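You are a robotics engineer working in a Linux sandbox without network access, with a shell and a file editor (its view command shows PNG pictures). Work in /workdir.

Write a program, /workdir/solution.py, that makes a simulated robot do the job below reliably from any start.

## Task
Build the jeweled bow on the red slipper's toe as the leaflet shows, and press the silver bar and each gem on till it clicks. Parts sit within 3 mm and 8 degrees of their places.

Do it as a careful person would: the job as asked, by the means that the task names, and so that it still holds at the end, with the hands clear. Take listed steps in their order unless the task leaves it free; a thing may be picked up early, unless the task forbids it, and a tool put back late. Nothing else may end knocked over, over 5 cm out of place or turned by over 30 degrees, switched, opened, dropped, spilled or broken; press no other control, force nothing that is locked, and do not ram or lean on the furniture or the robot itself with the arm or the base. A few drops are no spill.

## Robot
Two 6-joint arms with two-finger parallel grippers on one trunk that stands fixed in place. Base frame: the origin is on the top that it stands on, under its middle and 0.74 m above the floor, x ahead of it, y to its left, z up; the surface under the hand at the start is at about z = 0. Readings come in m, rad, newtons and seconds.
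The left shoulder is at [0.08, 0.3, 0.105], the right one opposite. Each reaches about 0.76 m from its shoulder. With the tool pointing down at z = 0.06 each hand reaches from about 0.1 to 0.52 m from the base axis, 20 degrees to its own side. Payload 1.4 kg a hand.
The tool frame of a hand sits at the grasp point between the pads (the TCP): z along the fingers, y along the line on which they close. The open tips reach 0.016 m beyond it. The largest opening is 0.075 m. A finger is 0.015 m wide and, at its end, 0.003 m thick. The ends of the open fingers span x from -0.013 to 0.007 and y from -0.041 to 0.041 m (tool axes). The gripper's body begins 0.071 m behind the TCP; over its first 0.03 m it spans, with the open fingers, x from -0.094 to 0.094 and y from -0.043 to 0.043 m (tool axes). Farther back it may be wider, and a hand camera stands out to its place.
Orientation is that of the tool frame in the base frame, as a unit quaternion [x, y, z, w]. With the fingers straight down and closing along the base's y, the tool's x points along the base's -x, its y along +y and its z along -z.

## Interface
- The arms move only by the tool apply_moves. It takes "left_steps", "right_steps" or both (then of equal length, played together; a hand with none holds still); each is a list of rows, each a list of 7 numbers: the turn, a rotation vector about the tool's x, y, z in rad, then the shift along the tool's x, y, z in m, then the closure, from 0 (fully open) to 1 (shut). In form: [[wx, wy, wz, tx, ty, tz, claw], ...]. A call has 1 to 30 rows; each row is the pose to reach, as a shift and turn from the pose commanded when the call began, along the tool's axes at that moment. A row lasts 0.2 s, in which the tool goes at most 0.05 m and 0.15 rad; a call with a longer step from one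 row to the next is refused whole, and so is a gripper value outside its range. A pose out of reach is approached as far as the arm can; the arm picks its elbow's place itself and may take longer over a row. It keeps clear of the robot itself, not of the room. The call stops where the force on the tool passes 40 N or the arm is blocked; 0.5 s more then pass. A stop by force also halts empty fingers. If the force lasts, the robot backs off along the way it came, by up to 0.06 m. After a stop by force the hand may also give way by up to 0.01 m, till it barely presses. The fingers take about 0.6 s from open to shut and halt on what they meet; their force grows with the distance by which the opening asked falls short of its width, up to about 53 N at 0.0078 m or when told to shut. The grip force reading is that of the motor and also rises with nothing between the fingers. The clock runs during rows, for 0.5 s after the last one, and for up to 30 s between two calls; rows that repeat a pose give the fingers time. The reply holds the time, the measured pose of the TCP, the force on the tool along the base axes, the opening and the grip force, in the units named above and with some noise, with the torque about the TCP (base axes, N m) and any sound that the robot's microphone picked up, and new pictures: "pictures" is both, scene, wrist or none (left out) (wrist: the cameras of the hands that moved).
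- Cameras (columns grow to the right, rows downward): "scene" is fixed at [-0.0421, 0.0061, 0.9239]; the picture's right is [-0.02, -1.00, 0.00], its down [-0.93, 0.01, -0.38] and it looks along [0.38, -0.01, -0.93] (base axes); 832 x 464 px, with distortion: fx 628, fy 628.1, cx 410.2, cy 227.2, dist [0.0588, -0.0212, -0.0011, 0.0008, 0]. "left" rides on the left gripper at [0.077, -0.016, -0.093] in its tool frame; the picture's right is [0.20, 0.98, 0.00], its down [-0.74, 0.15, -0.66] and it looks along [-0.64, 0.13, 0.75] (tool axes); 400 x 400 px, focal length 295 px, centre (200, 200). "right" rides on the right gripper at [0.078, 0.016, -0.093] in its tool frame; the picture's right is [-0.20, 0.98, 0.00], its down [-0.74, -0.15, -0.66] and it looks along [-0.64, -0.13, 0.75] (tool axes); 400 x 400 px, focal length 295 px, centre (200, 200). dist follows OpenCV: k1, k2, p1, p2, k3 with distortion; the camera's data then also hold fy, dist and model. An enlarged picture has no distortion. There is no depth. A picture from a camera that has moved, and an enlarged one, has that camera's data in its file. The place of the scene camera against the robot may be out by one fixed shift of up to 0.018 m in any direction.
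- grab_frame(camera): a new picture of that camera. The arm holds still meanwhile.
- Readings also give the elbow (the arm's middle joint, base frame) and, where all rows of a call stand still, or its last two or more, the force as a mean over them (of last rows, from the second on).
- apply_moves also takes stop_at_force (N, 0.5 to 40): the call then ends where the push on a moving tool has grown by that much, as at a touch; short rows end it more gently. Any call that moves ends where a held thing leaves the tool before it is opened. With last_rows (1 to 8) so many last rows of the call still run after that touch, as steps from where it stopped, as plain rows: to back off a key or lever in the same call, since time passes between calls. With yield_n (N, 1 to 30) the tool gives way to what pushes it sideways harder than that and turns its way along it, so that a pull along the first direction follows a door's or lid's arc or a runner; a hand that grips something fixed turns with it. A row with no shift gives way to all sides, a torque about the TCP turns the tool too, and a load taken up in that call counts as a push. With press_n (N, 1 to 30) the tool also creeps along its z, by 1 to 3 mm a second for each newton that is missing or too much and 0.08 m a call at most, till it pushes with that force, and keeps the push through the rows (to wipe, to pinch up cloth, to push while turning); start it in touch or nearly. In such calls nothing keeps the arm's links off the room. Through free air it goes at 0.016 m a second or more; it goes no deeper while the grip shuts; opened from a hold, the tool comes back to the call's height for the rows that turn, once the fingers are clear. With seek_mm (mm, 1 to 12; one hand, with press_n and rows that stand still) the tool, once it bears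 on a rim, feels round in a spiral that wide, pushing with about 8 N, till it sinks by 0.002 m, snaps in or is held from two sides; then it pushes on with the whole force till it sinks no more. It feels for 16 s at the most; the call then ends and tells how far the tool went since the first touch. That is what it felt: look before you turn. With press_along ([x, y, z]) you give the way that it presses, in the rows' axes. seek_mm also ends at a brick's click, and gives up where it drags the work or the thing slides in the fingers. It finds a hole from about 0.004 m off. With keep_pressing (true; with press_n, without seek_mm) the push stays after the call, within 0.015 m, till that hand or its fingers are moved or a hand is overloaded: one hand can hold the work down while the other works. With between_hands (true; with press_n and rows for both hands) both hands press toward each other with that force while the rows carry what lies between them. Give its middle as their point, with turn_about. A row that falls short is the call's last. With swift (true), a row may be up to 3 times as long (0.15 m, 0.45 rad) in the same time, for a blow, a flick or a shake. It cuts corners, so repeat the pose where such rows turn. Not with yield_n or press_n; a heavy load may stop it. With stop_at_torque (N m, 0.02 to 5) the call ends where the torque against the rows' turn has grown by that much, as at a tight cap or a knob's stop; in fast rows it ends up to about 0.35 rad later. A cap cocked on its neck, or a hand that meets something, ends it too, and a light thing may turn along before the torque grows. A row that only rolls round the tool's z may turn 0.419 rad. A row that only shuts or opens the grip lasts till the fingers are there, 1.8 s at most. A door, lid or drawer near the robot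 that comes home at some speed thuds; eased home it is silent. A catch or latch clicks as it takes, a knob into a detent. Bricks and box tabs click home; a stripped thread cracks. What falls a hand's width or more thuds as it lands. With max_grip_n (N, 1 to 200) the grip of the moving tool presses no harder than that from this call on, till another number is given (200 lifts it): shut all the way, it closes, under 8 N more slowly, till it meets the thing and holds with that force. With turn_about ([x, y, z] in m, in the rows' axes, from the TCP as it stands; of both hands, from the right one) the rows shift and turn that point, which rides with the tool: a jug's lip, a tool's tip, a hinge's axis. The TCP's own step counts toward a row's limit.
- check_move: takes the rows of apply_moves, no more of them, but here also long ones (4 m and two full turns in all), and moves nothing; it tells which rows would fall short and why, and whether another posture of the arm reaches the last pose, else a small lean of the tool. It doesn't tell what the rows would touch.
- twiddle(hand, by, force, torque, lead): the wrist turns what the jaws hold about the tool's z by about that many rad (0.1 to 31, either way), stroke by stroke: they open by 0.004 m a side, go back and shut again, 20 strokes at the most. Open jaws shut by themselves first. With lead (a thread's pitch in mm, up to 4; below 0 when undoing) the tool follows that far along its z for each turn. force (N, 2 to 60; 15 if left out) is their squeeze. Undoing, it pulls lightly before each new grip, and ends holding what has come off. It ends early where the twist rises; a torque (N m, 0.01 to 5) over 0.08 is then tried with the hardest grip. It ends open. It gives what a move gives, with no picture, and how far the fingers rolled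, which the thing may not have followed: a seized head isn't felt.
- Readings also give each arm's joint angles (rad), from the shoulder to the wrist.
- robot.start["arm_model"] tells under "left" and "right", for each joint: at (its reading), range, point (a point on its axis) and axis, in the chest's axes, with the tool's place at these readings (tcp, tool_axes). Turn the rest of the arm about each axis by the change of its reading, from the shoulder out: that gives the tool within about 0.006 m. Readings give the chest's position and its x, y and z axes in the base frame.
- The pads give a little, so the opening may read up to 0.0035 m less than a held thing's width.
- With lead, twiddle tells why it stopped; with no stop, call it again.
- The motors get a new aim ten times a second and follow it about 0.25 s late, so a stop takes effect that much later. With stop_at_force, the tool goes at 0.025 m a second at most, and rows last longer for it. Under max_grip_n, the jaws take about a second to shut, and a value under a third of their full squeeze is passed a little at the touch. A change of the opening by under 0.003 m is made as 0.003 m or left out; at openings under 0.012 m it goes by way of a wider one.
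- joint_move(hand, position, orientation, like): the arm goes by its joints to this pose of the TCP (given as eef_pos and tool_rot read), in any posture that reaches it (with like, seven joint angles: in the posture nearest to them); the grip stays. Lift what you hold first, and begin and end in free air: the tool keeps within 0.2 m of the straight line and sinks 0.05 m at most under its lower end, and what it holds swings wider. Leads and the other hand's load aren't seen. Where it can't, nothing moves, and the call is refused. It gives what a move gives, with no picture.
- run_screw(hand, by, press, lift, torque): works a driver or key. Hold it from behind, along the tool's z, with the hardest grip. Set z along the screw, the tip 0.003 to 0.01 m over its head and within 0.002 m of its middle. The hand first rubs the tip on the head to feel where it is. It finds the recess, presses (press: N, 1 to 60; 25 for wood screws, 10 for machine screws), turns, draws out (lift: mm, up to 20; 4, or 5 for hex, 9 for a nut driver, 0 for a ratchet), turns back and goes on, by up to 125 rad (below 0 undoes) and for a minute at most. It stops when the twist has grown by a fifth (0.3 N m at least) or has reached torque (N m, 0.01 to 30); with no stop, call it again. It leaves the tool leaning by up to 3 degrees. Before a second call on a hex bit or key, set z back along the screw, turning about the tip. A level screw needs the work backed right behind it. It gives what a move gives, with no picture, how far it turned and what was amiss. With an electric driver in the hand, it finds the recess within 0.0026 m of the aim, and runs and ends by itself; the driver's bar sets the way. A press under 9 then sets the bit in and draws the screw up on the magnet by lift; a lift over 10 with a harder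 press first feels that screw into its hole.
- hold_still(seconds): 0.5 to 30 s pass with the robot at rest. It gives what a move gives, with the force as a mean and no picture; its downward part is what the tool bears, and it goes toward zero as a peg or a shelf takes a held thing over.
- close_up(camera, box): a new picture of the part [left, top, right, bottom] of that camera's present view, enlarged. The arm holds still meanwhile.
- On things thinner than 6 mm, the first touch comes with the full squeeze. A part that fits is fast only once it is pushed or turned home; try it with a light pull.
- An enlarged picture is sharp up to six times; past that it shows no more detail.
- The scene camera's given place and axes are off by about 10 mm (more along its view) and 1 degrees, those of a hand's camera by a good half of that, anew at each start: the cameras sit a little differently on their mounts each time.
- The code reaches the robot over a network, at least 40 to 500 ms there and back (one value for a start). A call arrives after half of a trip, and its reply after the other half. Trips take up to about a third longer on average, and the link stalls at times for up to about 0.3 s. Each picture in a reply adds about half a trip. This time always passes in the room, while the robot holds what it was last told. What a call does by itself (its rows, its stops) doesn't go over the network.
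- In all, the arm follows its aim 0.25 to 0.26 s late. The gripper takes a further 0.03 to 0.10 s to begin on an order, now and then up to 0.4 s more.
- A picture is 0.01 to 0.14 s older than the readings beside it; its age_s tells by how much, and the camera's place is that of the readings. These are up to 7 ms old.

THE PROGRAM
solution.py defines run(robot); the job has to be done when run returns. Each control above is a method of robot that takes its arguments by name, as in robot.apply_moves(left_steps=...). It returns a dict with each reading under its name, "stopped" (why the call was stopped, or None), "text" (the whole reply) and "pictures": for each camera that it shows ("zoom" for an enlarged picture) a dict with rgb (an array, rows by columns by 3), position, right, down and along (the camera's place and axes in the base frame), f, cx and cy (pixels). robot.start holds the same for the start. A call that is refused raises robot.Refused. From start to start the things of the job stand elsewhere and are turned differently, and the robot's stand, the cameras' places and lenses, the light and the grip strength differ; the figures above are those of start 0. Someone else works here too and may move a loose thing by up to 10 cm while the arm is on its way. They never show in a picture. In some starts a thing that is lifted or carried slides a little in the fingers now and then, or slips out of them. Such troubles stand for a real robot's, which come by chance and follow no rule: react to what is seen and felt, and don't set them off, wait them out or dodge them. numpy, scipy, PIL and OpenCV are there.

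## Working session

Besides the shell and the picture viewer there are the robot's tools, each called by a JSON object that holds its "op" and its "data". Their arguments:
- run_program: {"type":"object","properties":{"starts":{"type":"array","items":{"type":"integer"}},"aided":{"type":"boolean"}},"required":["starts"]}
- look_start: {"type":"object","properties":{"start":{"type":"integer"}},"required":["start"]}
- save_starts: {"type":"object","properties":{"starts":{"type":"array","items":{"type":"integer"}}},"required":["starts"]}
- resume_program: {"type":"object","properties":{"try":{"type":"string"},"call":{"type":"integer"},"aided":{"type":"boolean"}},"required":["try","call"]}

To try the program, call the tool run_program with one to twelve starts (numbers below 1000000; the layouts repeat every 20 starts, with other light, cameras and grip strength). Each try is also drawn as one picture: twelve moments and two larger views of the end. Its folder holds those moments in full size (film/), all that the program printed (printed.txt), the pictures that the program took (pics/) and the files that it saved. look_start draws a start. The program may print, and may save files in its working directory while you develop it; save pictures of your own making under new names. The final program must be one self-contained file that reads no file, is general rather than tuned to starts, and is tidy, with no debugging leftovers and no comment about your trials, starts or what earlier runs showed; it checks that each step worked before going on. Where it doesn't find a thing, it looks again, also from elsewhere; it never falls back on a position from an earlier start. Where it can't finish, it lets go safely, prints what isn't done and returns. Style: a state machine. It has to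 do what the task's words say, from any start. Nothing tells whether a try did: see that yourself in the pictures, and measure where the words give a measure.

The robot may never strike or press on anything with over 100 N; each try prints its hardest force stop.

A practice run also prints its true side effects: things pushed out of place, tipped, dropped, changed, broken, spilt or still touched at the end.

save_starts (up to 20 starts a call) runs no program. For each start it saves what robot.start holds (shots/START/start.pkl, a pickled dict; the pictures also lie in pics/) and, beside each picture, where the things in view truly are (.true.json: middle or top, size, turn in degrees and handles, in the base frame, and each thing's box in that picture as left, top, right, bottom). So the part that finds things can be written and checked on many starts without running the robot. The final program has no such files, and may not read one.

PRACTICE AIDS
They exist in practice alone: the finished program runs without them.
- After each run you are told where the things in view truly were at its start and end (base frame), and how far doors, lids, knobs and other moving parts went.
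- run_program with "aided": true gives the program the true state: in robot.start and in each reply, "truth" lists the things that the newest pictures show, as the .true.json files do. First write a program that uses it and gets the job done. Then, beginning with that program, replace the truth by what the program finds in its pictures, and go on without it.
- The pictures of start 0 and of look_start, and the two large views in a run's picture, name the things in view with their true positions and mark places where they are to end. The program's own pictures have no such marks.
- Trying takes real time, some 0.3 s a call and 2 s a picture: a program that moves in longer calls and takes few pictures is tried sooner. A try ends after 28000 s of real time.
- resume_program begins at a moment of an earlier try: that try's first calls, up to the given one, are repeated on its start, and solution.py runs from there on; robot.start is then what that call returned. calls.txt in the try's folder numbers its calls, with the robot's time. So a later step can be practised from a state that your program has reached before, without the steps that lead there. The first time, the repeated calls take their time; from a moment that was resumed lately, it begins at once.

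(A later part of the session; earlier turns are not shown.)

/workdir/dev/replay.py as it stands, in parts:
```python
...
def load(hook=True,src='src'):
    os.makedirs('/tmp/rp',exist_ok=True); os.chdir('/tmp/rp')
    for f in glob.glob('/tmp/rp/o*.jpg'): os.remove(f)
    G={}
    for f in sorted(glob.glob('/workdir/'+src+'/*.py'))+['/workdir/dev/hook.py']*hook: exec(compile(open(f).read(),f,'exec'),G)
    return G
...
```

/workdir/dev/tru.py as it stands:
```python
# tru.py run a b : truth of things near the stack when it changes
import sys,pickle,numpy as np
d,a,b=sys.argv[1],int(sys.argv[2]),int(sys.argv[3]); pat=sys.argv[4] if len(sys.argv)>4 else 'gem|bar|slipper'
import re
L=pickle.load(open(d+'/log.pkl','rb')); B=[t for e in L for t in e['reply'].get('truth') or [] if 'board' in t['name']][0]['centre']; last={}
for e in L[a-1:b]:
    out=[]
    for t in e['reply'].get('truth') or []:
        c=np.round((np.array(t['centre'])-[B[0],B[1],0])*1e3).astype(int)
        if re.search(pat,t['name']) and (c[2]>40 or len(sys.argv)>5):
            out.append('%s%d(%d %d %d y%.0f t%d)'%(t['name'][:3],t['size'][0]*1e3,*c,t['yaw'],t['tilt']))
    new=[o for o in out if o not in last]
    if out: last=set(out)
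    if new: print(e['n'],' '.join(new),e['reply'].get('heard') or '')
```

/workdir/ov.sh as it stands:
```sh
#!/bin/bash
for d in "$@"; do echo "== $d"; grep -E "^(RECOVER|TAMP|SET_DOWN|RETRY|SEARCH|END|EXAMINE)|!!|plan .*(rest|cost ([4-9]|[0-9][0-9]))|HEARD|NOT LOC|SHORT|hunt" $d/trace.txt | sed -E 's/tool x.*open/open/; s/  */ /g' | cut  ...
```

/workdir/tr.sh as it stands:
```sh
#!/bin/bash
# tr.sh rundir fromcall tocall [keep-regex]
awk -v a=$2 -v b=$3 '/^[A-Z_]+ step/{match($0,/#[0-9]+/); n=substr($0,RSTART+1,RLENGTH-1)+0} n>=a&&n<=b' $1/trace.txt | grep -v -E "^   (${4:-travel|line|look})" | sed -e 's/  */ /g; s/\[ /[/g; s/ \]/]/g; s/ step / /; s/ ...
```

```bash
cd /workdir; cp -r src keep/src_021; ./ov.sh runs/021_* | grep -v -E "^SET_DOWN"; python3 - <<'EOF'
import pickle
for d in ('runs/015_start9','runs/016_start9','runs/017_start9'):
    try:
        L=pickle.load(open('/workdir/'+d+'/log.pkl','rb')); print(d,any('truth' in e['reply'] for e in L))
    except Exception as e: print(d,e)
EOF
ls runs
```

```text
== runs/021_start102
 plan left cost 6.1 open 21 rest [ -71.4 -155.81 17.2 ] tilt 15 0.8s
END step 9 calls 195 pics 73 t 432.4 cpu 29 real 822
inserts: 1 1 1 1 1 1 1 1 1
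== runs/021_start103
SEARCH step 8 #161 t 387
END step 9 calls 184 pics 66 t 438.3 cpu 28 real 834
inserts: 1 1 1 1 1 1 1 1 1
== runs/021_start104
 plan left cost 28.3 open 24 rest [ -31.47 -160.47 26.74] tilt 115 0.5s
 plan left cost 24.6 open 24 rest [ -31.56 -160.83 25.83] tilt 105 0.7s
 plan left cost 20.0 open 24 rest [ -24.61 -158.11 24.61] tilt 95 0.5s
 plan left cost 4.9 open 24 rest [ -31.4 -155.81 17.63] tilt 15 0.5s
EXAMINE step 8 #238 t 577
TAMP step 8 #245 t 586
END step 9 calls 254 pics 95 t 612.1 cpu 36 real 1135
inserts: 1 1 1 1 1 1 1 1 1
== runs/021_start106
 plan right cost 4.0 open 34 seat x [-0. -0.98 -0.17] 0.2s
 plan right cost 35.6 open 24 rest [ -30.47 -175.27 16.38] tilt 5 0.7s
 plan right cost 29.4 open 20 rest [ -30.47 -175.27 16.38] tilt 5 0.6s
 plan right cost 5.6 open 21 rest [ -29.58 -176.56 17.2 ] tilt 15 1.0s
END step 9 calls 220 pics 83 t 519.8 cpu 39 real 928
inserts: 1 1 1 2 1 1 1 1 1
== runs/021_start107
 plan right cost 21.6 open 21 rest [ -65.6 -199.4 22.9] tilt 95 0.6s
 plan left cost 2.9 open 21 rest [ -71.4 -155.81 17.2 ] tilt 15 1.2s
END step 9 calls 219 pics 81 t 506.2 cpu 32 real 911
inserts: 1 1 1 1 1 1 1 1 1
== runs/021_start109
SEARCH step 4 #76 t 172
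SEARCH step 4 #78 t 176
END step 9 calls 181 pics 66 t 407.6 cpu 27 real 752
inserts: 1 1 1 1 1 1 1 1 1
== runs/021_start110
SEARCH step 4 #78 t 205
SEARCH step 4 #80 t 210
SEARCH step 4 #81 t 216
EXAMINE step 4 #102 t 271
TAMP step 4 #109 t 280
EXAMINE step 6 #163 t 421
TAMP step 6 #170 t 430
 plan left cost 4.2 open 23 seat x [-0.02 -0.98 0.17] 0.4s
 !! Trouble('the hand did not get the blue gem')
RECOVER step 8 #206 t 519
 plan left cost 9.0 open 19 seat x [ 0.02 0.87 -0.5 ] 0.5s
EXAMINE step 8 #227 t 576
EXAMINE step 8 #235 t 592
RETRY step 8 #238 t 592
EXAMINE step 8 #248 t 616
EXAMINE step 8 #256 t 631
TAMP step 8 #263 t 640
END step 9 calls 271 pics 106 t 664.7 cpu 35 real 1450
inserts: 1 1 1 1 1 1 1 1 4
== runs/021_start114
END step 9 calls 181 pics 64 t 404.8 cpu 26 real 805
inserts: 1 1 1 1 1 1 1 1 1
== runs/021_start116
END step 9 calls 176 pics 65 t 403.3 cpu 27 real 794
inserts: 2 1 1 1 1 1 1 1 1
== runs/021_start117
 plan left cost 3.8 open 21 rest [ -71.85 -176.07 17.62] tilt 20 0.8s
END step 9 calls 202 pics 71 t 467.0 cpu 31 real 810
inserts: 1 1 1 1 1 1 1 1 1
== runs/021_start118
END step 9 calls 182 pics 65 t 476.6 cpu 25 real 864
inserts: 1 1 1 4 1 1 1 1 1
== runs/021_start119
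EXAMINE step 5 #121 t 299
EXAMINE step 5 #129 t 314
TAMP step 5 #136 t 322
EXAMINE step 6 #164 t 394
END step 9 calls 217 pics 82 t 517.4 cpu 29 real 1003
inserts: 1 1 1 1 1 2 2 1 1
runs/015_start9 True
runs/016_start9 True
runs/017_start9 True
002_start1
003_start0
003_start2
004_start0
005_start0
005_start12
005_start6
005_start7
006_start0
006_start9
007_start12
008_start9
009_start1
010_start9
011_start9
012_start9
013_start9
014_start14
014_start9
015_start9
016_start9
017_start9
018_start12
018_start4
019_start0
019_start12
020_start1
020_start11
020_start13
020_start15
020_start5
020_start8
021_start102
021_start103
021_start104
021_start106
021_start107
021_start109
021_start110
021_start114
021_start116
021_start117
021_start118
021_start119
```

```bash
cd /workdir && ./tr.sh runs/021_start110 196 271; python3 dev/tru.py runs/021_start110 196 271 gem all | cut -c1-200
```

```text
RELEASE 7 #196
LOCATE 8 #198
 gem_pose blue gem 1 mid [-126.7 -203.5 6.2] tilt 0 az 0 miss 0.4 lead 0.35
 thing o079 blue gem 0.9 231 moved [-0.0 0.2 -0. 0.0 -0.0 -0.2] at [-126.7 -203.3 6.2] tilt 0 yaw 20
THINK 8 #200
 plan left cost 4.2 tool x [0.9 0.0 0.1] z [0.1 0.0 -0.9] open 23 seat x [-0.0 -0.9 0.1] 0.4s
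APPROACH 8 #200
 thing o081 blue gem 0.9 224 moved [-0.1 0.3 -0. 0.0 -0.0 -0.0] at [-126.8 -202.9 6.2] tilt 0 yaw 20
PICK 8 #203
 settle #204 l to [-129.6 -203.1 21.3] off [1.8 -0.9 6.0 -0.4 -0.8 0.1] F [-1.2 0.7 2.9] w 22.0 
 settle #205 l to [-129.6 -203.1 21.3] off [1.7 -1.0 5.6 -0.0 -1.1 -0.0] F [-2.3 2.4 4.] w 22.0 
 !! Trouble('the hand did not get the blue gem')
RECOVER 8 #206
LOCATE 8 #207
 gem_pose blue gem 2 mid [-126.5 -203.8 7.9] tilt 0 az 0 miss 0.4 lead 0.36
 thing o083 blue gem 0.9 215 moved [-0.0 -2.6 0.0 0.0 -0.0 0.2] at [-126.6 -206.4 6.2] tilt 0 yaw 23
THINK 8 #209
 plan left cost 9.0 tool x [-0.8 -0.1 -0.5] z [0.5 0.0 -0.8] open 19 seat x [0.0 0.8 -0.5] 0.5s
APPROACH 8 #209
 gem_pose blue gem 2 mid [-126.5 -206.1 6.6] tilt 0 az 0 miss 0.2 lead 0.53
 thing o085 blue gem 0.9 239 moved [0.3 0.0 0.0 0.0 0.0 0.2] at [-126.1 -206.0 6.2] tilt 0 yaw 23
PICK 8 #212
 settle #213 l to [-134.0 -207.1 20.9] off [-1. -0.4 1.5 -0.0 0.1 -0.4] F [-1.4 3.1 2.7] w 18.2 
 settle #214 l to [-134.0 -207.1 20.9] off [-1.5 -0.0 -3.2 0.1 0.4 -0.0] F [-1.1 0.6 0.8] w 18.2 
BRING 8 #216
ALIGN 8 #218
 settle #219 l to [-62.6 -26.3 112.5] off [-0.0 -0.5 -5.8 0.4 0.5 -0.0] F [-0.1 0. -0.4] w 11.4 
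 held o087 0.8 59 moved [-0.1 0.0 -0.2 2.7 2.2 4.8] at [0.4 0.0 19.5]
 stack o088 0.7 142 plate [-61.5 1.0 -1.6]
 settle #222 l to [-63.2 -26.2 106.8] off [-0.1 0.5 0.1 0.2 -0. 0.3] F [0.7 -1.1 0.] w 11.4 
INSERT 8 #222
 feel #223 r 0.7 [0.0 2.0 -0.4 0.3 -0.0 0.2] F [2.5 0.5 5.1]
PRESS 8 #223
 push #224 [-0.1 2.1 -1.3 0.7 0.0 0.0] F [0.2 -2.4 10.] w 11.4 
 push #225 [-0.5 4.3 -2.2 1.1 0.4 0.2] F [0.8 -4. 17.3] w 11.4 
 push #226 [-2.2 5.6 -6.9 1.8 1.2 0.1] F [-1.2 -4.2 22.7] w 11.4 
 push #227 [0.6 1.2 0.1 0.1 -0.1 -0.0] F [-0.2 0.3 2.8] w 11.4 
EXAMINE 8 #227
 held o090 0.9 58 moved [0.2 0.0 -0.2 -0.7 0.8 -1.0] at [0.7 0.0 19.3]
 stack o091 0.8 146 plate [-61.3 2.3 -1.5]
INSERT 8 #230
 feel #231 r 1.5 [0.1 1.4 -0.2 0.5 0.1 -0.2] F [-1.3 -0.5 3.6]
PRESS 8 #231
 push #232 [-0.3 2.2 -1.8 0.6 0.3 0.1] F [-0.2 -1.4 11.4] w 11.4 
 push #233 [-0.8 3.6 -2.5 1.1 0.6 0.1] F [-0.2 -2.7 18.1] w 11.4 
 push #234 [-2.4 4.7 -6.8 1.6 1.2 0.1] F [-1.5 -5. 21.9] w 11.4 
 push #235 [-0.1 -0.1 0.1 0.2 -0.0 -0.0] F [2. 0.6 1.9] w 11.4 
EXAMINE 8 #235
 held o093 0.7 47 moved [0.0 -0.0 -0.0 2.0 -1.3 2.6] at [0.7 0.0 19.2]
 stack o094 0.8 147 plate [-61.4 1.8 -1.7]
RETRY 8 #238
ALIGN 8 #239
 settle #240 l to [-63.6 -25.9 111.8] off [1.0 0.1 0.3 -0.1 0.0 -0.0] F [0.2 -0.1 0.4] w 11.4 
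 held o096 0.8 118 moved [-0.3 -0.1 0.1 -1.3 0.9 -3.1] at [0.4 -0.0 19.4]
 stack o097 0.7 138 plate [-61.5 2.1 -1.8]
 settle #243 l to [-63.3 -25.0 106.6] off [-0.6 -0.0 0.0 -0.0 0.0 0.2] F [0. -0.9 -0.2] w 11.4 
INSERT 8 #243
 feel #244 r 0.7 [0.4 2.0 -0.5 0.6 -0.1 0.0] F [-0.7 -1.3 3.]
PRESS 8 #244
 push #245 [0.2 2.6 -1.3 0.7 0.1 0.3] F [0.4 -1.4 13.2] w 11.4 
 push #246 [-0.9 3.5 -2.3 1.2 0.4 0.3] F [0.2 -3.6 17.5] w 11.4 
 push #247 [-2.6 4.5 -6.8 1.7 1.0 0.5] F [1.5 -3.5 23.4] w 11.4 
 push #248 [0.0 0.4 0.3 0.0 -0.2 0.2] F [0. 0. 1.1] w 11.4 
EXAMINE 8 #248
 held o099 0.7 49 moved [0.2 0.0 -0.0 0.9 0.8 1.3] at [0.6 -0.0 19.4]
 stack o100 0.8 161 plate [-61.3 2.8 -1.8]
INSERT 8 #251
 feel #252 r 1.5 [0.2 1.3 -0.1 0.4 0.1 -0.2] F [1.3 -0.2 3.9]
PRESS 8 #252
 push #253 [-0.4 2.6 -1.8 0.7 0.2 0.0] F [0.2 -1.8 10.] w 11.4 
 push #254 [-1.1 3.5 -2.6 1.3 0.0 -0.0] F [1.2 -2.9 19.3] w 11.4 
 push #255 [-2.7 4.8 -7.3 1.8 0.8 -0.1] F [0.1 -4.4 22.8] w 11.4 
 push #256 [-0.6 -0.6 0.0 -0.0 -0.4 -0.4] F [-2.2 0. -0.4] w 11.4 
EXAMINE 8 #256
 held o102 0.8 59 moved [-0.4 0.0 0.2 0.7 -1.2 -0.0] at [0.2 -0.0 19.6]
 stack o103 0.8 151 plate [-61.7 2.4 -2.1]
RELEASE 8 #259
CHECK 8 #261
 settle #262 l to [-64.2 -24.6 129.7] off [-0.3 0.8 -1.1 0.2 0.2 -0.0] F [1.1 -0.5 0.3] w 60.4 
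 stack o105 0.7 137 plate [-61.2 2.5 -1.8]
 thing o106 blue gem 0.8 55 moved [0.3 0.3 0.0 1.5 1.9 0.2] at [-62.5 -34.6 92.7] tilt 3 yaw -77
TAMP 8 #263
 settle #265 l to [-62.5 -34.6 120.] off [-0.1 -0.0 -0.4 -0.1 0.1 -0.0] F [-0.5 1.7 -0.5] w 0.0 
 settle #266 l to [-62.5 -34.6 113.] off [0.8 -0.1 3.2 -0.0 -0.7 -0.0] F [-1.4 0.8 0.4] w 0.0 
 push #267 [0.0 0.6 -1.0 0.0 0.3 0.1] F [-0.8 -0.6 10.4] w 0.0 
 push #268 [-0.3 0.7 -2.6 0.2 0.6 0.1] F [0.2 -3.4 17.6] w 0.0 snap
 push #269 [0.3 0.4 -1.1 0. 0.0 0.1] F [2.7 -3.8 3.1] w 0.0 
FINISH 9 #270
ribbon True [-81.2 3.2 64.5]
large bow True [-61.2 2.5 70.5]
small bow True [-61.2 2.5 77.]
silver bar True [-61.2 2.5 84.]
red gem True [-61.2 2.5 91.7]
green gem True [-60.6 21.9 91.7]
green gem True [-61.9 -16.8 91.7]
blue gem True [-60.0 39.7 91.7]
blue gem True [-62.5 -34.6 91.7]
196 squ16(-61 2 92 y178 t0) rou14(-61 22 92 y13 t0) rou14(-62 -17 92 y41 t0) rou13(-60 39 92 y-165 t2) 
197 rou13(-60 39 92 y-165 t0) 
199 rou13(-127 -203 6 y-100 t0) 
206 rou13(-126 -207 6 y-97 t0) 
207 rou13(-127 -206 6 y-97 t0) 
215 rou13(-126 -207 7 y-97 t0) 
216 rou13(-128 -204 27 y-97 t1) 
217 rou13(-66 -42 107 y170 t6) 
218 rou13(-61 -37 112 y164 t1) 
219 rou13(-63 -36 96 y164 t1) 
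222 rou13(-63 -36 96 y169 t2) 
223 rou13(-62 -34 94 y169 t2) 
225 rou13(-62 -34 93 y169 t2) 
226 rou13(-62 -34 93 y169 t1) 
227 rou13(-62 -34 94 y169 t2) 
231 rou13(-62 -34 94 y168 t2) 
232 rou13(-62 -34 94 y167 t2) 
233 rou13(-62 -34 93 y167 t2) 
234 squ16(-61 3 92 y178 t0) rou13(-60 40 92 y-165 t0) 
235 rou13(-62 -34 94 y167 t2) 
239 rou13(-63 -34 102 y167 t2) 
240 rou13(-61 -35 101 y171 t2) 
243 rou13(-63 -35 96 y167 t3) 
244 rou13(-63 -34 94 y167 t2) 
246 rou13(-63 -34 93 y167 t2) 
247 rou13(-63 -33 93 y167 t2) 
248 rou13(-63 -33 94 y167 t2) 
252 rou13(-62 -34 94 y169 t3) 
253 rou13(-62 -33 94 y168 t3) 
254 rou14(-62 -16 92 y41 t0) rou13(-63 -33 94 y168 t3) 
255 rou14(-61 23 92 y13 t0) rou13(-63 -33 93 y168 t3) 
256 rou13(-63 -33 94 y168 t3) 
260 rou13(-62 -34 94 y168 t0) 
266 rou13(-62 -33 94 y168 t0) 
267 rou13(-62 -33 93 y168 t1) 
268 rou13(-62 -34 92 y168 t1) snap
269 rou13(-62 -34 92 y168 t0) 
270 rou13(-63 -34 92 y168 t0) 
```

```bash
cd /workdir && ./tr.sh runs/021_start119 104 136; python3 dev/tru.py runs/021_start119 108 142 gem | cut -c1-200; ./tr.sh runs/021_start118 58 82;  python3 dev/tru.py runs/021_start118 62 82 'bar|slip' | cut -c1-200
```

```text
APPROACH 5 #104
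 gem_pose green gem 2 mid [68.0 -300.3 6.3] tilt 0 az 0 miss 0.2 lead 0.46
 thing o040 green gem 0.8 162 moved [-0.2 -0.1 0.0 0.0 -0.0 -1.2] at [67.7 -300.5 6.2] tilt 0 yaw 11
PICK 5 #107
 settle #108 l to [65.3 -295.6 21.3] off [-0.2 0.9 -2.9 0.4 0.1 -0.1] F [-0.8 1.3 0.] w 23.8 
 settle #109 l to [65.3 -295.6 21.3] off [-0.4 0.1 -1.7 0.1 0.1 0.0] F [-2.5 3.3 -1.1] w 23.8 
BRING 5 #111
ALIGN 5 #112
 settle #113 l to [-62.6 26.6 114.6] off [0.2 -0.6 0.1 -0.5 -0.2 -0.0] F [0. -0.1 0.6] w 12.3 
 held o042 0.8 134 moved [-0.6 0.0 -0.7 0.1 -0.6 0.3] at [0.5 0.0 19.7]
 stack o043 0.8 135 plate [-62.6 2.2 -0.0]
 settle #116 l to [-62.7 27.5 108.8] off [0.1 0.0 0.4 -0.1 -0.1 0.1] F [0.6 0.3 0.5] w 12.3 
INSERT 5 #116
 feel #117 r 0.7 [-0.1 0.4 -1.1 0.0 0.3 0.0] F [0.7 -0.4 2.8]
PRESS 5 #117
 push #118 [-1.2 -0.2 -1.0 0.0 0.2 -0.3] F [0.5 0.3 11.] w 12.3 
 push #119 [-2.4 -0.3 -2.0 0.0 0.2 -0.4] F [1.1 -0.1 18.2] w 12.3 
 push #120 [-4.6 -0.4 -6.3 0.2 1.2 -0.6] F [2. 1.7 22.1] w 12.3 snap
 push #121 [-0.6 -0.4 -0.2 -0.1 -0.4 -0.3] F [-0.5 1.1 0.8] w 12.3 pop
EXAMINE 5 #121
 held o045 0.6 81 moved [1.6 0.0 -0.3 0.2 5.4 0.9] at [2.2 0.0 19.4]
 held o046 0.8 130 moved [4.3 -0.6 -5.0 -2.1 2.2 -4.9] at [4.9 -0.5 14.7]
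 stack o047 0.8 117 plate [-63.0 2.7 -0.4]
INSERT 5 #124
 feel #125 r 1.5 [0.3 1.1 -1.0 0.0 0.4 0.1] F [2.6 -0.3 4.4]
PRESS 5 #125
 push #126 [-1.3 0.2 -0.9 0.2 0.3 -0.1] F [1.2 -0.5 11.9] w 12.3 
 push #127 [-2.2 0.7 -2.0 0.4 0.2 -0.2] F [-0.6 0.5 15.8] w 12.3 
 push #128 [-4.4 0.5 -6.1 0.7 1.2 -0.5] F [0.4 0.6 22.] w 12.3 
 push #129 [-0.1 -0.3 0.1 -0.0 -0.3 -0.1] F [1.9 0.3 2.9] w 12.3 
EXAMINE 5 #129
 held o049 0.7 110 moved [-0.3 -0.1 -0.7 4.9 -1.7 9.4] at [1.8 -0.0 18.6]
 held o050 0.7 129 moved [2.1 -0.3 -3.8 2.7 -0.8 8.3] at [4.3 -0.2 15.5]
 stack o051 0.8 111 plate [-63.0 2.8 -0.4]
RELEASE 5 #132
CHECK 5 #134
 settle #135 l to [-64.0 27.6 130.8] off [-1.3 0.2 -0.5 -0.1 0.2 -0.0] F [-1.8 0.4 -0.6] w 60.2 
 stack o053 0.8 204 plate [-63.0 2.2 -0.3]
 thing o054 green gem 0.6 55 moved [0.0 -1.7 0.5 0.6 -0.3 1.3] at [-62.8 20.4 93.3] tilt 1 yaw -14
TAMP 5 #136
 settle #138 l to [-62.9 21.6 120.] off [0.1 -0.0 -0.2 -0.0 0.0 0.1] F [1.2 -1.1 1.3] w 0.0 
 settle #139 l to [-62.9 21.6 113.] off [1.4 0.6 2.8 -0.1 -0.8 -0.0] F [0.5 0.6 1.5] w 0.0 
 push #140 [-0.7 -1.7 -1.2 -0.3 0.2 0.] F [-0.2 -0.2 10.2] w 0.0 
 push #141 [-1.4 -2.9 -3.0 -0.4 0.4 -0.1] F [0.5 0.4 17.6] w 0.0 snap
 push #142 [0. -0.8 -0.6 -0.0 -0. -0.1] F [3.9 -1.8 4.4] w 0.0 
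108 squ16(-63 1 92 y180 t0) 
111 rou14(69 -302 46 y-49 t1) 
112 rou14(-60 21 117 y-75 t0) 
113 rou14(-63 20 102 y-75 t0) 
116 rou14(-62 22 97 y-74 t1) 
117 squ16(-63 2 92 y179 t0) rou14(-63 22 94 y-75 t1) 
118 rou14(-63 22 93 y-75 t1) 
120 rou14(-63 22 93 y-75 t0) snap
121 rou14(-63 21 94 y-75 t0) pop
125 rou14(-63 22 94 y-74 t5) 
127 rou14(-63 22 93 y-74 t5) 
129 rou14(-63 22 94 y-74 t5) 
133 squ16(-63 1 92 y179 t0) rou14(-63 21 94 y-76 t0) 
139 squ16(-63 2 92 y179 t0) 
140 rou14(-63 21 93 y-76 t1) 
141 rou14(-63 21 92 y-76 t0) snap
142 squ16(-63 1 92 y179 t0) 
THINK 3 #59
 plan left cost 2.0 tool x [-1. 0. 0.] z [0. 0. -1.] open 30 seat x [-0.0 1. 0.] 0.1s
APPROACH 3 #59
 thing o024 silver bar 0.9 233 moved [0.7 0.0 -0.0 -0. 0.1 0.0] at [-49.2 220.0 23.9] tilt 0 yaw 90
PICK 3 #62
 settle #63 l to [-49.2 220.0 36.7] off [-1.0 -0.1 -0.7 -0.2 0.0 -0.1] F [0.4 -0.1 0.6] w 30.0 
BRING 3 #65
ALIGN 3 #66
 settle #67 l to [-62.4 1.2 107.1] off [-0.8 0.7 -0.9 0.0 0.2 0.0] F [-1.6 1.1 -1.3] w 19.2 
 held o026 0.8 177 moved [1.5 -0.0 -0.3 -0.0 -0.6 0.1] at [0.2 -0.0 15.8]
 stack o027 0.7 116 plate [-62.3 0.0 2.2]
 settle #69 l to [-62.2 -0.4 101.7] off [-0.1 0.4 -0.2 -0.1 -0.2 0.1] F [-0.2 1.8 -0.8] w 19.2 
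INSERT 3 #69
 feel #70 r 0.7 [0.7 0.4 -1.1 0.1 0.2 -0.0] F [-0.9 -0.6 3.6]
INSERT 3 #70
 feel #71 r 1.5 [0.0 -0.7 -0.6 0.1 0.2 -0.2] F [-0.1 1.2 1.2]
INSERT 3 #71
 feel #72 r 2.3 [0.8 -0.6 -0.4 0.0 0.5 -0.3] F [1.7 0.5 3.]
INSERT 3 #72
 feel #73 r 3.1 [1.1 -0.5 -0.6 0.4 0.6 -0.3] F [-2.4 0.1 1.4]
PRESS 3 #73
 push #74 [-0.7 -0.2 -1.3 -0.0 0.2 0.0] F [0.3 -0.1 10.3] w 19.2 
 push #75 [-0.8 -0.5 -2.2 0.1 0.3 -0.0] F [0.1 1. 16.3] w 19.2 
 push #76 [-1.0 -0.4 -3.9 0.3 0.5 -0.1] F [-0.8 0.3 24.1] w 19.2 snap
 push #77 [-0.9 0.3 -1.4 0.4 0.1 -0.1] F [1. 0.1 -2.2] w 19.2 
RELEASE 3 #77
LOCATE 4 #79
 gem_pose red gem 1 mid [51.6 -87.2 17.8] tilt 0 az 0 miss 0.2 lead 0.42
 thing o029 red gem 1.0 248 moved [-0.2 0.1 0.0 0.0 0.0 -0.9] at [51.4 -87.1 17.8] tilt 0 yaw 72
 noticed blue gem [-47.9 -265.2 17.6]
THINK 4 #81
 plan left cost 0.0 tool x [-0.9 0.3 0.] z [-0. 0. -1.] open 26 seat x [-0.0 1. 0.] 0.2s
APPROACH 4 #81
 gem_pose red gem 2 mid [51.5 -87.1 17.9] tilt 0 az 0 miss 0.2 lead 0.38
 thing o031 red gem 0.9 242 moved [-0.2 -0.0 0. -0.0 0.0 -0.9] at [51.2 -87.1 17.8] tilt 0 yaw 72
62 fla82(0 0 48 y-90 t0) 
65 set92(-51 220 50 y0 t0) 
66 set92(-63 4 106 y-87 t0) 
67 set92(-63 2 94 y-88 t0) 
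69 set92(-63 0 88 y-88 t1) 
70 set92(-62 0 86 y-88 t0) fla82(0 -1 48 y-90 t0) 
71 set92(-62 -1 86 y-88 t0) 
72 set92(-62 -1 86 y-88 t1) 
74 set92(-62 -1 86 y-88 t0) 
75 set92(-62 -1 85 y-88 t0) 
```

```bash
cd /workdir && cat > dev/st1.py <<'EOF'
import re,glob,sys,numpy as np,collections
np.set_printoptions(precision=1,suppress=True)
S=collections.defaultdict(list)
for f in sum((glob.glob(p+'/trace.txt') for p in sys.argv[1:]),[]):
    st=None;k=0
    for l in open(f):
        m=re.match(r'([A-Z_]+) step (\d)',l)
        if m: st=m[1]+('g' if int(m[2])>3 else ''); k=0
        m=re.match(r'\s+settle #(\d+) (.) to \[(.*?)\] off \[(.*?)\]',l)
        if m: S[st,k].append(np.array(m[4].split(),float)[:3]); k+=1
for k,v in sorted(S.items()):
    v=np.array(v); print(k,len(v),'mean',v.mean(0),'sd',v.std(0),'>0.9: %.2f >1.3: %.2f >2: %.2f'%tuple((np.abs(v).max(1)>t).mean() for t in (.9,1.3,2)))
EOF
python3 dev/st1.py 'runs/019*' 'runs/020*' 'runs/021*'
```

```text
('ALIGN', 0) 80 mean [ 0.  -0.1 -0. ] sd [0.6 0.4 0.5] >0.9: 0.23 >1.3: 0.03 >2: 0.00
('ALIGN', 1) 80 mean [ 0.1  0.1 -0.1] sd [0.5 0.4 0.5] >0.9: 0.20 >1.3: 0.03 >2: 0.00
('ALIGN', 2) 8 mean [ 0.1 -0.  -0.3] sd [0.5 0.4 0.4] >0.9: 0.25 >1.3: 0.00 >2: 0.00
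('ALIGNg', 0) 101 mean [ 0.  -0.1 -0.2] sd [0.5 0.5 0.9] >0.9: 0.24 >1.3: 0.07 >2: 0.04
('ALIGNg', 1) 101 mean [-0.  -0.  -0.1] sd [0.6 0.5 0.6] >0.9: 0.31 >1.3: 0.06 >2: 0.01
('ALIGNg', 2) 28 mean [-0.1  0.  -0.2] sd [0.6 0.5 0.4] >0.9: 0.29 >1.3: 0.04 >2: 0.00
('CHECK', 0) 60 mean [-0.3  0.1 -0.3] sd [0.6 0.5 0.7] >0.9: 0.37 >1.3: 0.12 >2: 0.02
('CHECKg', 0) 6 mean [-0.6  0.4 -0.5] sd [0.5 0.5 0.5] >0.9: 0.67 >1.3: 0.17 >2: 0.00
('LOWER', 0) 60 mean [ 0.1 -0.2  1. ] sd [0.4 0.4 0.4] >0.9: 0.53 >1.3: 0.18 >2: 0.03
('PICK', 0) 80 mean [ 0.2 -0.1  0.4] sd [0.6 0.5 0.7] >0.9: 0.40 >1.3: 0.17 >2: 0.01
('PICKg', 0) 134 mean [-0.   0.   0.7] sd [0.8 0.6 1.3] >0.9: 0.58 >1.3: 0.37 >2: 0.13
('PICKg', 1) 78 mean [-0.1  0.2  0. ] sd [0.7 0.7 1.4] >0.9: 0.53 >1.3: 0.28 >2: 0.09
('SET_DOWNg', 0) 32 mean [0.2 0.1 0.6] sd [0.7 0.7 0.7] >0.9: 0.62 >1.3: 0.31 >2: 0.06
('TAMPg', 0) 6 mean [-0.  -0.4  0. ] sd [0.4 0.3 0.4] >0.9: 0.17 >1.3: 0.00 >2: 0.00
('TAMPg', 1) 6 mean [1.2 0.  3.3] sd [0.4 0.4 0.2] >0.9: 1.00 >1.3: 1.00 >2: 1.00
```

```bash
cd /workdir && for d in runs/019* runs/02[01]*; do awk -v d=${d##*start} '/^[A-Z]/{st=$1; n=$3} /plan /{p=$0} /travel/{t=$0} st=="PICK"&&n>3&&/settle/{ if(last!=d n p){ match(p,/cost [0-9.]+/); c=substr(p,RSTART,RLENGTH); match(t,/off \[[^]]*\]/); printf "\n%s s%s %s T%s",d,n,c,substr(t,RSTART+4,20); last=d n p}; match($0,/off \[[^]]*\]/); o=substr($0,RSTART+4,20); match($0,/F \[[^]]*\]/); printf " | %s %s",o,substr($0,RSTART,RLENGTH)}' $d/trace.txt; done | sed 's/  */ /g' | grep -E "\|.*\|" | cut -c1-170 | head -80
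```

```text
0 s4 cost 0.7 T[-1.22 -0.19 -6.13 | [ 0.45 0.37 -1.47 F [ 0.8 -1.8 -0.1] | [-0.04 0.65 -0.36 F [ 2.2 -2.8 0. ]
0 s7 cost 0.1 T[-2.54 -3.22 -3.85 | [-0.76 0.16 1.11 - F [-2.2 0.9 -0.1] | [-0.18 -0.32 -0.11 - F [-5.8 2.2 -2.5]
0 s8 cost 0.7 T[-0.11 2.75 -4.95 | [-0.27 -0.43 1.18 F [2.3 0.3 0.5] | [-0.64 -0.31 0.32 - F [-0.4 -0.2 0.2]
12 s4 cost 0.0 T[-5.53 -3.32 2.05 - | [-0.92 0.07 -0.3 F [-2.3 0.5 -0.4] | [-0.22 0.16 -0. F [ 4.5 -0.8 0.6]
12 s7 cost 0.0 T[-1.24 -4.05 -0.66 - | [ 0.92 0.45 -0.1 - F [0. 0.7 0.7] | [-0.05 0.63 -0.53 F [ 0.7 -0.6 -0.5]
12 s8 cost 5.1 T[ 1.79 -1.23 -1.85 - | [ 0.51 0.08 1.51 F [-0.9 -1.3 -0.2] | [-0.27 0.5 0.69 F [1. 0.8 0.3]
1 s4 cost 0.9 T[ 0.99 2.45 3.88 - | [ 0.01 -0.48 1.53 - F [-3.3 3.1 -0.2] | [-0.47 -0.22 -0.11 F [-4.3 2.5 -0.5]
1 s6 cost 0.3 T[ 0.68 4.36 4.01 - | [-0.71 -0.15 1.36 - F [-1.4 1.8 -0.5] | [-0.29 0.1 -0.93 F [0.2 0.1 0.2]
1 s8 cost 6.3 T[-0.48 -0.61 -3.04 - | [ 0.92 0.4 3.88 F [-3.1 -0.8 3.4] | [ 0.67 1.09 3.14 - F [-3.4 -1.4 4.7]
11 s4 cost 0.8 T[ 1.4 4.18 1.51 | [ 1.52 0.5 1.32 - F [ 2.1 -1.1 0.4] | [-0.9 0.25 -1.08 F [ 1.3 -0.7 0.6]
11 s7 cost 0.0 T[-1.01 1.45 1.26 - | [-1. 0.27 0.69 - F [-0.9 -0.1 -0.7] | [ 0.7 0.19 0.64 F [0.5 0.2 0.1]
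13 s4 cost 0.0 T[ 0.3 0.07 -3.92 | [-0.91 -0.62 -0.68 - F [ 1.2 -1.8 0.6] | [-1.47 1.07 -1.13 F [-0.8 0.5 -0.4]
13 s5 cost 6.3 T[ 3.4 4.67 6.83 - | [-0.06 0.26 1.74 - F [ 4. -5.3 0.4] | [ 1.33 -0.22 2.16 - F [ 1.5 -1.7 0.7]
13 s6 cost 0.1 T[ 0.63 5.15 3.02 - | [ 1.1 -0.19 0.16 - F [-1.1 1.1 -0.9] | [-0.75 0.99 -1.92 F [-2.2 2.1 -1.2]
13 s7 cost 21.4 T[ 1.12 4.03 -5.05 | [ 0.81 0.32 1.72 - F [-0.4 0.4 0.5] | [-0.47 0.61 1.01 - F [-0.7 0.3 0.3]
13 s8 cost 0.0 T[ 2.13 4.45 2.04 - | [ 0.79 0.96 1.14 - F [ 0.3 0.7 -0.2] | [-0.02 0.85 0.52 - F [-0.6 1.1 0.1]
15 s4 cost 35.3 T[-1.69 -2.73 2.34 | [-0.37 0.2 2.37 F [-0.1 0.3 -0.5] | [ 0.33 0.02 1.49 F [-2.3 0.3 0.1]
15 s4 cost 20.9 T[ 1.77 0.69 0.69 | [-0.84 0.5 -1.46 - F [ 1. -0.3 -0.2] | [ 0.92 0.22 -0.68 - F [0.9 0.4 0. ]
15 s4 cost 3.5 T[0.88 3. 1.04 0.13 | [-0.8 1. -0.99 - F [-1.7 -1.2 -2.6] | [-0.24 0.19 -1.37 F [ 0.3 -0.4 -1.2]
15 s5 cost 1.6 T[1.32 1.73 1.18 0.6 | [ 1.4 -0.59 -0.24 - F [ 0.3 -0.8 0.8] | [ 0.98 0.49 -0.19 F [ 0.8 -0.2 1.1]
15 s5 cost 0.1 T[-0.27 0.73 0.81 - | [ 0.01 -0.34 1.36 - F [0.1 0.6 1.3] | [-0.27 -0.03 -0.4 F [-2. 1.6 0.1]
15 s6 cost 0.9 T[ 1.03 -0.4 0.68 - | [-1.37 1.35 -1.18 F [ 0.1 -0.4 0.3] | [ 0.22 -0.92 -0.8 - F [ 0.4 -1.1 -0.8]
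15 s6 cost 0.2 T[ 1.29 -0.3 2.22 - | [ 1.35 -0.48 1.58 - F [1.2 0.2 0.8] | [ 0.43 -0.21 -0.95 - F [ 0.3 -0.7 -0.8]
15 s7 cost 25.5 T[-0.36 0.8 -3.9 | [-0.12 0.83 1.93 F [1.4 1.9 1.1] | [-0.1 0.65 -0.67 F [-1.2 -1.1 -0.1]
15 s7 cost 0.0 T[-1.55 -1.75 0.97 - | [-1.88 -0.21 -1.62 - F [-1.4 0.3 0. ] | [ 0.43 -0.17 0.39 - F [-0.9 -0.4 -0.6]
15 s8 cost 0.2 T[ 2.47 2.35 3.06 | [ 1.07 0.2 1.24 - F [ 0.4 -1.7 0.8] | [ 0.68 0.8 -0.62 F [-0.5 0.7 -0.3]
5 s4 cost 0.0 T[-0.41 1.73 1.73 | [-0.07 -0.15 1.47 F [-3.2 -1. -0.8] | [ 0.24 -0.23 -1.18 - F [3.2 0.5 0.2]
5 s5 cost 0.3 T[-1.65 4.03 0.59 | [ 0.42 -1.07 1.5 - F [ 0.8 -2.1 0.3] | [-1.83 1.92 -0.66 F [-3.8 4.2 -1.8]
5 s8 cost 20.7 T[ 0.25 -1.43 3.4 - | [ 0.67 -0.25 1.2 - F [ 4.8 -3.1 0.3] | [-0.95 0.79 0.09 F [-1.1 -0.2 0. ]
8 s4 cost 27.0 T[ 2.5 -2.14 5.51 | [-1.17 1.07 1.51 F [1.5 2. 1. ] | [ 0.35 -0.32 0.06 - F [0.3 0.6 0.6]
8 s7 cost 0.2 T[-2.64 1.74 -0.28 - | [-1.18 0.85 0.14 F [-2.1 2.2 -1.7] | [-0.08 0.35 -0.26 F [ 0.6 -0.1 -0.3]
8 s8 cost 2.8 T[ 0.89 0.09 3.2 | [ 1.46 -1.72 5.94 - F [0.3 0.6 0.7] | [ 1.37 -1.73 5.84 - F [0.2 0.6 2.2]
8 s8 cost 3.8 T[ 0.95 -1.52 7.23 - | [ 0.23 0.21 4.85 - F [ 0.1 -2.2 0.2] | [-0.27 0.67 0.25 F [ 0.6 0.3 -0.3]
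102 s4 cost 0.0 T[ 2.4 -2.38 -1.51 - | [ 0.63 -0.11 2.04 - F [-2.3 -0.2 -0.4] | [ 0.58 -0.1 -0.28 F [-1.5 -0.1 0.1]
102 s6 cost 0.0 T[ 1.09 2.21 3.27 | [ 0.65 -0.24 1.16 - F [-0.8 1.9 -0.7] | [ 0.47 1.37 -0.18 F [-2.4 3.6 -1.9]
102 s7 cost 6.1 T[ 0.02 -1.27 6.18 - | [-0.16 -1.48 2.82 - F [-0.4 -0.1 1.1] | [ 0.18 -0.27 -0.32 - F [ 0. -1.6 2.9]
102 s7 cost 0.0 T[ 3.02 1.38 3.06 - | [ 0.81 1.43 -2.57 F [ 0.8 -0.6 -0.3] | [-0.4 1.46 -0.84 F [-0.9 -0.1 -0.5]
103 s5 cost 0.8 T[ 3.67 0.27 4.48 - | [ 1.15 0.19 0.53 F [0.3 0.1 0. ] | [ 0.27 0.59 -0.38 - F [-1. 0.8 -1.4]
103 s7 cost 0.6 T[ 1.15 -1.93 5.24 - | [-1.52 -0.28 -0.31 - F [-4. -1.4 0.7] | [ 0.16 -0.79 -0.17 - F [0.2 0.2 0.9]
103 s8 cost 0.8 T[ 2.2 1.4 2.81 - | [ 1.73 -1.47 2.37 - F [-0.6 0.9 0.4] | [-0.22 1.35 -1.01 F [ 1.1 0.8 -0.1]
104 s4 cost 28.3 T[-1.81 -5.4 -3.78 | [ 1.74 -0.79 2.54 - F [ 1.2 -1.1 0.4] | [-0.86 -0.04 -1.43 F [-2. 1.6 -1.2]
104 s4 cost 24.6 T[-2.28 -1.91 -1.06 | [-1.89 -0.95 -0.86 F [ 1. -0.1 0.5] | [-1.37 1.66 -0.81 F [-1.1 0.4 -0.3]
104 s4 cost 20.0 T[ 1.62 0.61 3.86 - | [-1.31 1.28 -0.31 F [-1.2 0.5 -0.5] | [-0.32 0.39 0.75 F [ 0.1 -0.4 0.5]
104 s4 cost 4.9 T[ 0.99 0.47 -0.47 | [ 1.29 -0.38 0.39 - F [-0.1 -0.3 -0.3] | [ 0.09 -0.25 -0.05 - F [ 0.7 -0.3 -0.6]
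104 s5 cost 0.0 T[-1.18 1.78 2.88 | [-2.65 0.4 -0.87 - F [-1.7 2.8 -0.7] | [ 2.02 -0.62 0.78 - F [ 2.2 -1.4 1.3]
104 s6 cost 2.7 T[ 2.76 2.11 3.16 - | [ 0.56 -0.47 1.2 - F [ 0.7 -1. 0.3] | [-1.02 1.18 -0.34 F [-2.2 2.1 -1.1]
104 s8 cost 0.0 T[ 2.52 2.49 1.78 | [-0.27 1.04 -0.94 F [-1.7 1.8 -1.6] | [-0.86 -0.23 -0.58 F [-1.5 1.1 -2.4]
106 s4 cost 0.7 T[ 3.55 2.34 -0.88 | [ 0.13 -1.11 3.04 - F [ 5.8 -6.5 1.9] | [ 0.07 1.19 -0.88 F [-3.6 4.2 -1.1]
106 s5 cost 0.7 T[ 1.29 -2.1 4.89 - | [ 0.7 1.45 -0.1 F [1.3 0.9 0.7] | [ 0.12 -0.21 -0.66 F [-1. -0.7 0.2]
106 s6 cost 0.7 T[ 2.75 2.31 5.09 - | [ 0.51 -0.43 2.16 - F [-0.5 0.6 0.6] | [ 0.43 1.09 0.82 F [ 0.4 -0.9 0.6]
106 s7 cost 0.0 T[-1.82 -2.27 2.6 - | [ 0.48 -0.11 2.02 - F [ 1.2 -0.4 0.6] | [ 0.11 0.1 -0.41 - F [ 2.4 -1.4 1.1]
107 s5 cost 0.0 T[-0.61 5.32 1.75 | [-0.74 0.65 1.19 F [-1.2 0.5 -0.9] | [-0.64 -0.65 0.07 F [ 1.4 0.6 -0.5]
107 s7 cost 1.6 T[-3.6 -3.35 4.57 - | [-1.75 -0.38 1.07 - F [-3.9 2. -1.3] | [ 0.94 0.04 1.12 - F [1.6 0.3 1. ]
107 s8 cost 2.9 T[ 1.38 0.8 5.78 - | [-0.15 0.38 1.15 F [-0.2 0.8 1.1] | [-0.76 -0.9 0.14 - F [0.6 0.1 0.3]
109 s4 cost 0.0 T[-3.82 -2.4 2. - | [ 0.58 0.54 1.01 F [ 0.5 0.4 -1.3] | [ 0.32 -0.16 -0.28 F [-1.4 0.5 -0.8]
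109 s6 cost 0.0 T[ 1.69 1.59 5.16 | [ 1.06 -0.59 -0.08 - F [ 0.4 -1.1 0.5] | [-0.59 0.38 -0.34 F [-0.5 1. -1.1]
110 s4 cost 0.0 T[-3.44 -3.26 4.75 - | [ 0.24 -0.19 2.04 - F [ 1.7 -0.6 0.4] | [ 1.06 0.22 -1.58 F [-0.8 0.6 -0.1]
110 s5 cost 1.8 T[-3.29 -3.18 6.02 | [-0.38 0.94 -0.1 F [-4.2 2.6 -1.4] | [ 0.11 0.65 -0.01 F [-2. 1.2 -1.7]
110 s6 cost 1.9 T[ 3.47 1.95 5.09 - | [ 0.65 0.68 -2.54 F [ 0.3 0.1 -0.7] | [-1.46 0.86 -0.89 F [ 3.6 -3.3 -1.2]
110 s7 cost 0.0 T[-1.14 0.64 0.81 - | [-0.26 0.02 1.76 - F [ 0.5 -0.4 0.3] | [ 0.84 -0.46 0.27 - F [ 1.6 -0.4 0.7]
110 s8 cost 4.2 T[-0.05 0.37 -2.35 | [ 1.81 -0.93 6.08 - F [-1.2 0.7 2.9] | [ 1.7 -1.06 5.69 - F [-2.3 2.4 4. ]
110 s8 cost 9.0 T[ 0.23 0.74 -6.28 | [-1. -0.4 1.54 - F [-1.4 3.1 2.7] | [-1.52 -0.06 -3.29 F [-1.1 0.6 0.8]
114 s5 cost 0.0 T[ 1.77 0.86 5.82 - | [ 0.53 -0.29 1.36 - F [-0.2 0.4 -0.4] | [ 0.17 -0.57 0.53 - F [ 1.2 -0.8 0. ]
114 s7 cost 0.0 T[ 0.78 2.12 6.07 - | [ 0.19 -0.15 1.12 - F [-1.5 -1.5 0.4] | [-1.29 0.51 0.26 - F [-3.2 0.7 0.2]
114 s8 cost 0.0 T[-2.8 -3.99 3.72 - | [-0.14 0.7 -1.36 F [-3.3 2.3 -1. ] | [-0.16 1.39 0.25 F [-4.5 2.9 -2.1]
116 s4 cost 0.6 T[-4.98 -0.07 -0.41 - | [-1.43 0.11 -0.1 F [-0.2 -0.1 -0.1] | [-0.92 -0.07 0.13 - F [-0.7 1.2 -0.7]
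117 s5 cost 0.7 T[-0.16 0.98 4.57 - | [-0.18 -0.46 1.22 - F [ 1.3 -3.6 0.9] | [-0.71 1.14 -0.77 F [-3.5 3.7 -1.4]
117 s7 cost 0.0 T[-0.27 -2.09 4.39 - | [-0.5 0.05 1.31 F [-0.5 1.1 -0.4] | [-0.41 0.45 0.9 - F [0.8 0.7 0.9]
117 s8 cost 3.8 T[-0.45 1.18 2.99 - | [ 0.94 -0.47 1.11 - F [ 0.7 -3. 0.5] | [ 0.06 0.14 1.03 - F [ 1.3 -3.4 0.5]
117 s8 cost 0.0 T[ 0.18 -0.06 4.59 | [-0.17 0.93 0.57 F [ 1. -1.4 1.4] | [-0.18 0.53 -0.6 F [-0.9 0.6 -1. ]
118 s4 cost 0.0 T[-3.07 -3.49 3.21 - | [ 0.22 -1.34 1.05 - F [-1.5 1.3 -0.5] | [-0.28 -0.93 0.54 - F [ 2.3 -1.9 0.4]
118 s5 cost 0.7 T[-4.21 -0.89 2.58 - | [-0.82 1.06 -0.12 F [-2.1 2.6 -0.8] | [ 0.04 -0.36 0.45 F [-1.7 2.1 -0.5]
118 s6 cost 0.0 T[ 3.31 1.91 2.86 - | [ 0.1 -1.07 1.76 - F [ 1.6 -3.7 1.3] | [ 0.33 -0.68 0.02 - F [ 1.7 -2.3 1.6]
119 s4 cost 0.0 T[-0.99 -0.11 2.2 - | [-0.68 0.48 1.17 F [-2.3 2.1 0.4] | [ 0.91 -0.2 0.44 F [ 0.9 -1.3 0.5]
119 s5 cost 2.8 T[ 3.28 4.67 5.91 - | [-0.26 0.94 -2.9 F [-0.8 1.3 0. ] | [-0.46 0.14 -1.76 F [-2.5 3.3 -1.1]
119 s6 cost 0.0 T[ 1.32 3. 4.45 - | [-0.48 0.87 0.96 F [-2.6 3.6 -0.8] | [-0.37 0.99 -1.55 F [ 0. 1.2 -0.6]
119 s7 cost 0.0 T[ 0.33 0.61 -0.84 | [ 0.97 0.21 3.82 - F [-2.6 0.4 1.6] | [ 0.98 0.49 3.72 - F [0.6 0.8 5.4]
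119 s8 cost 0.0 T[ 0.68 4.05 4.46 - | [ 0.5 -0.06 1.72 - F [ 0.8 -1.4 -0.4] | [-0.48 0.44 0.26 - F [-0.9 1.1 -0.8]
```

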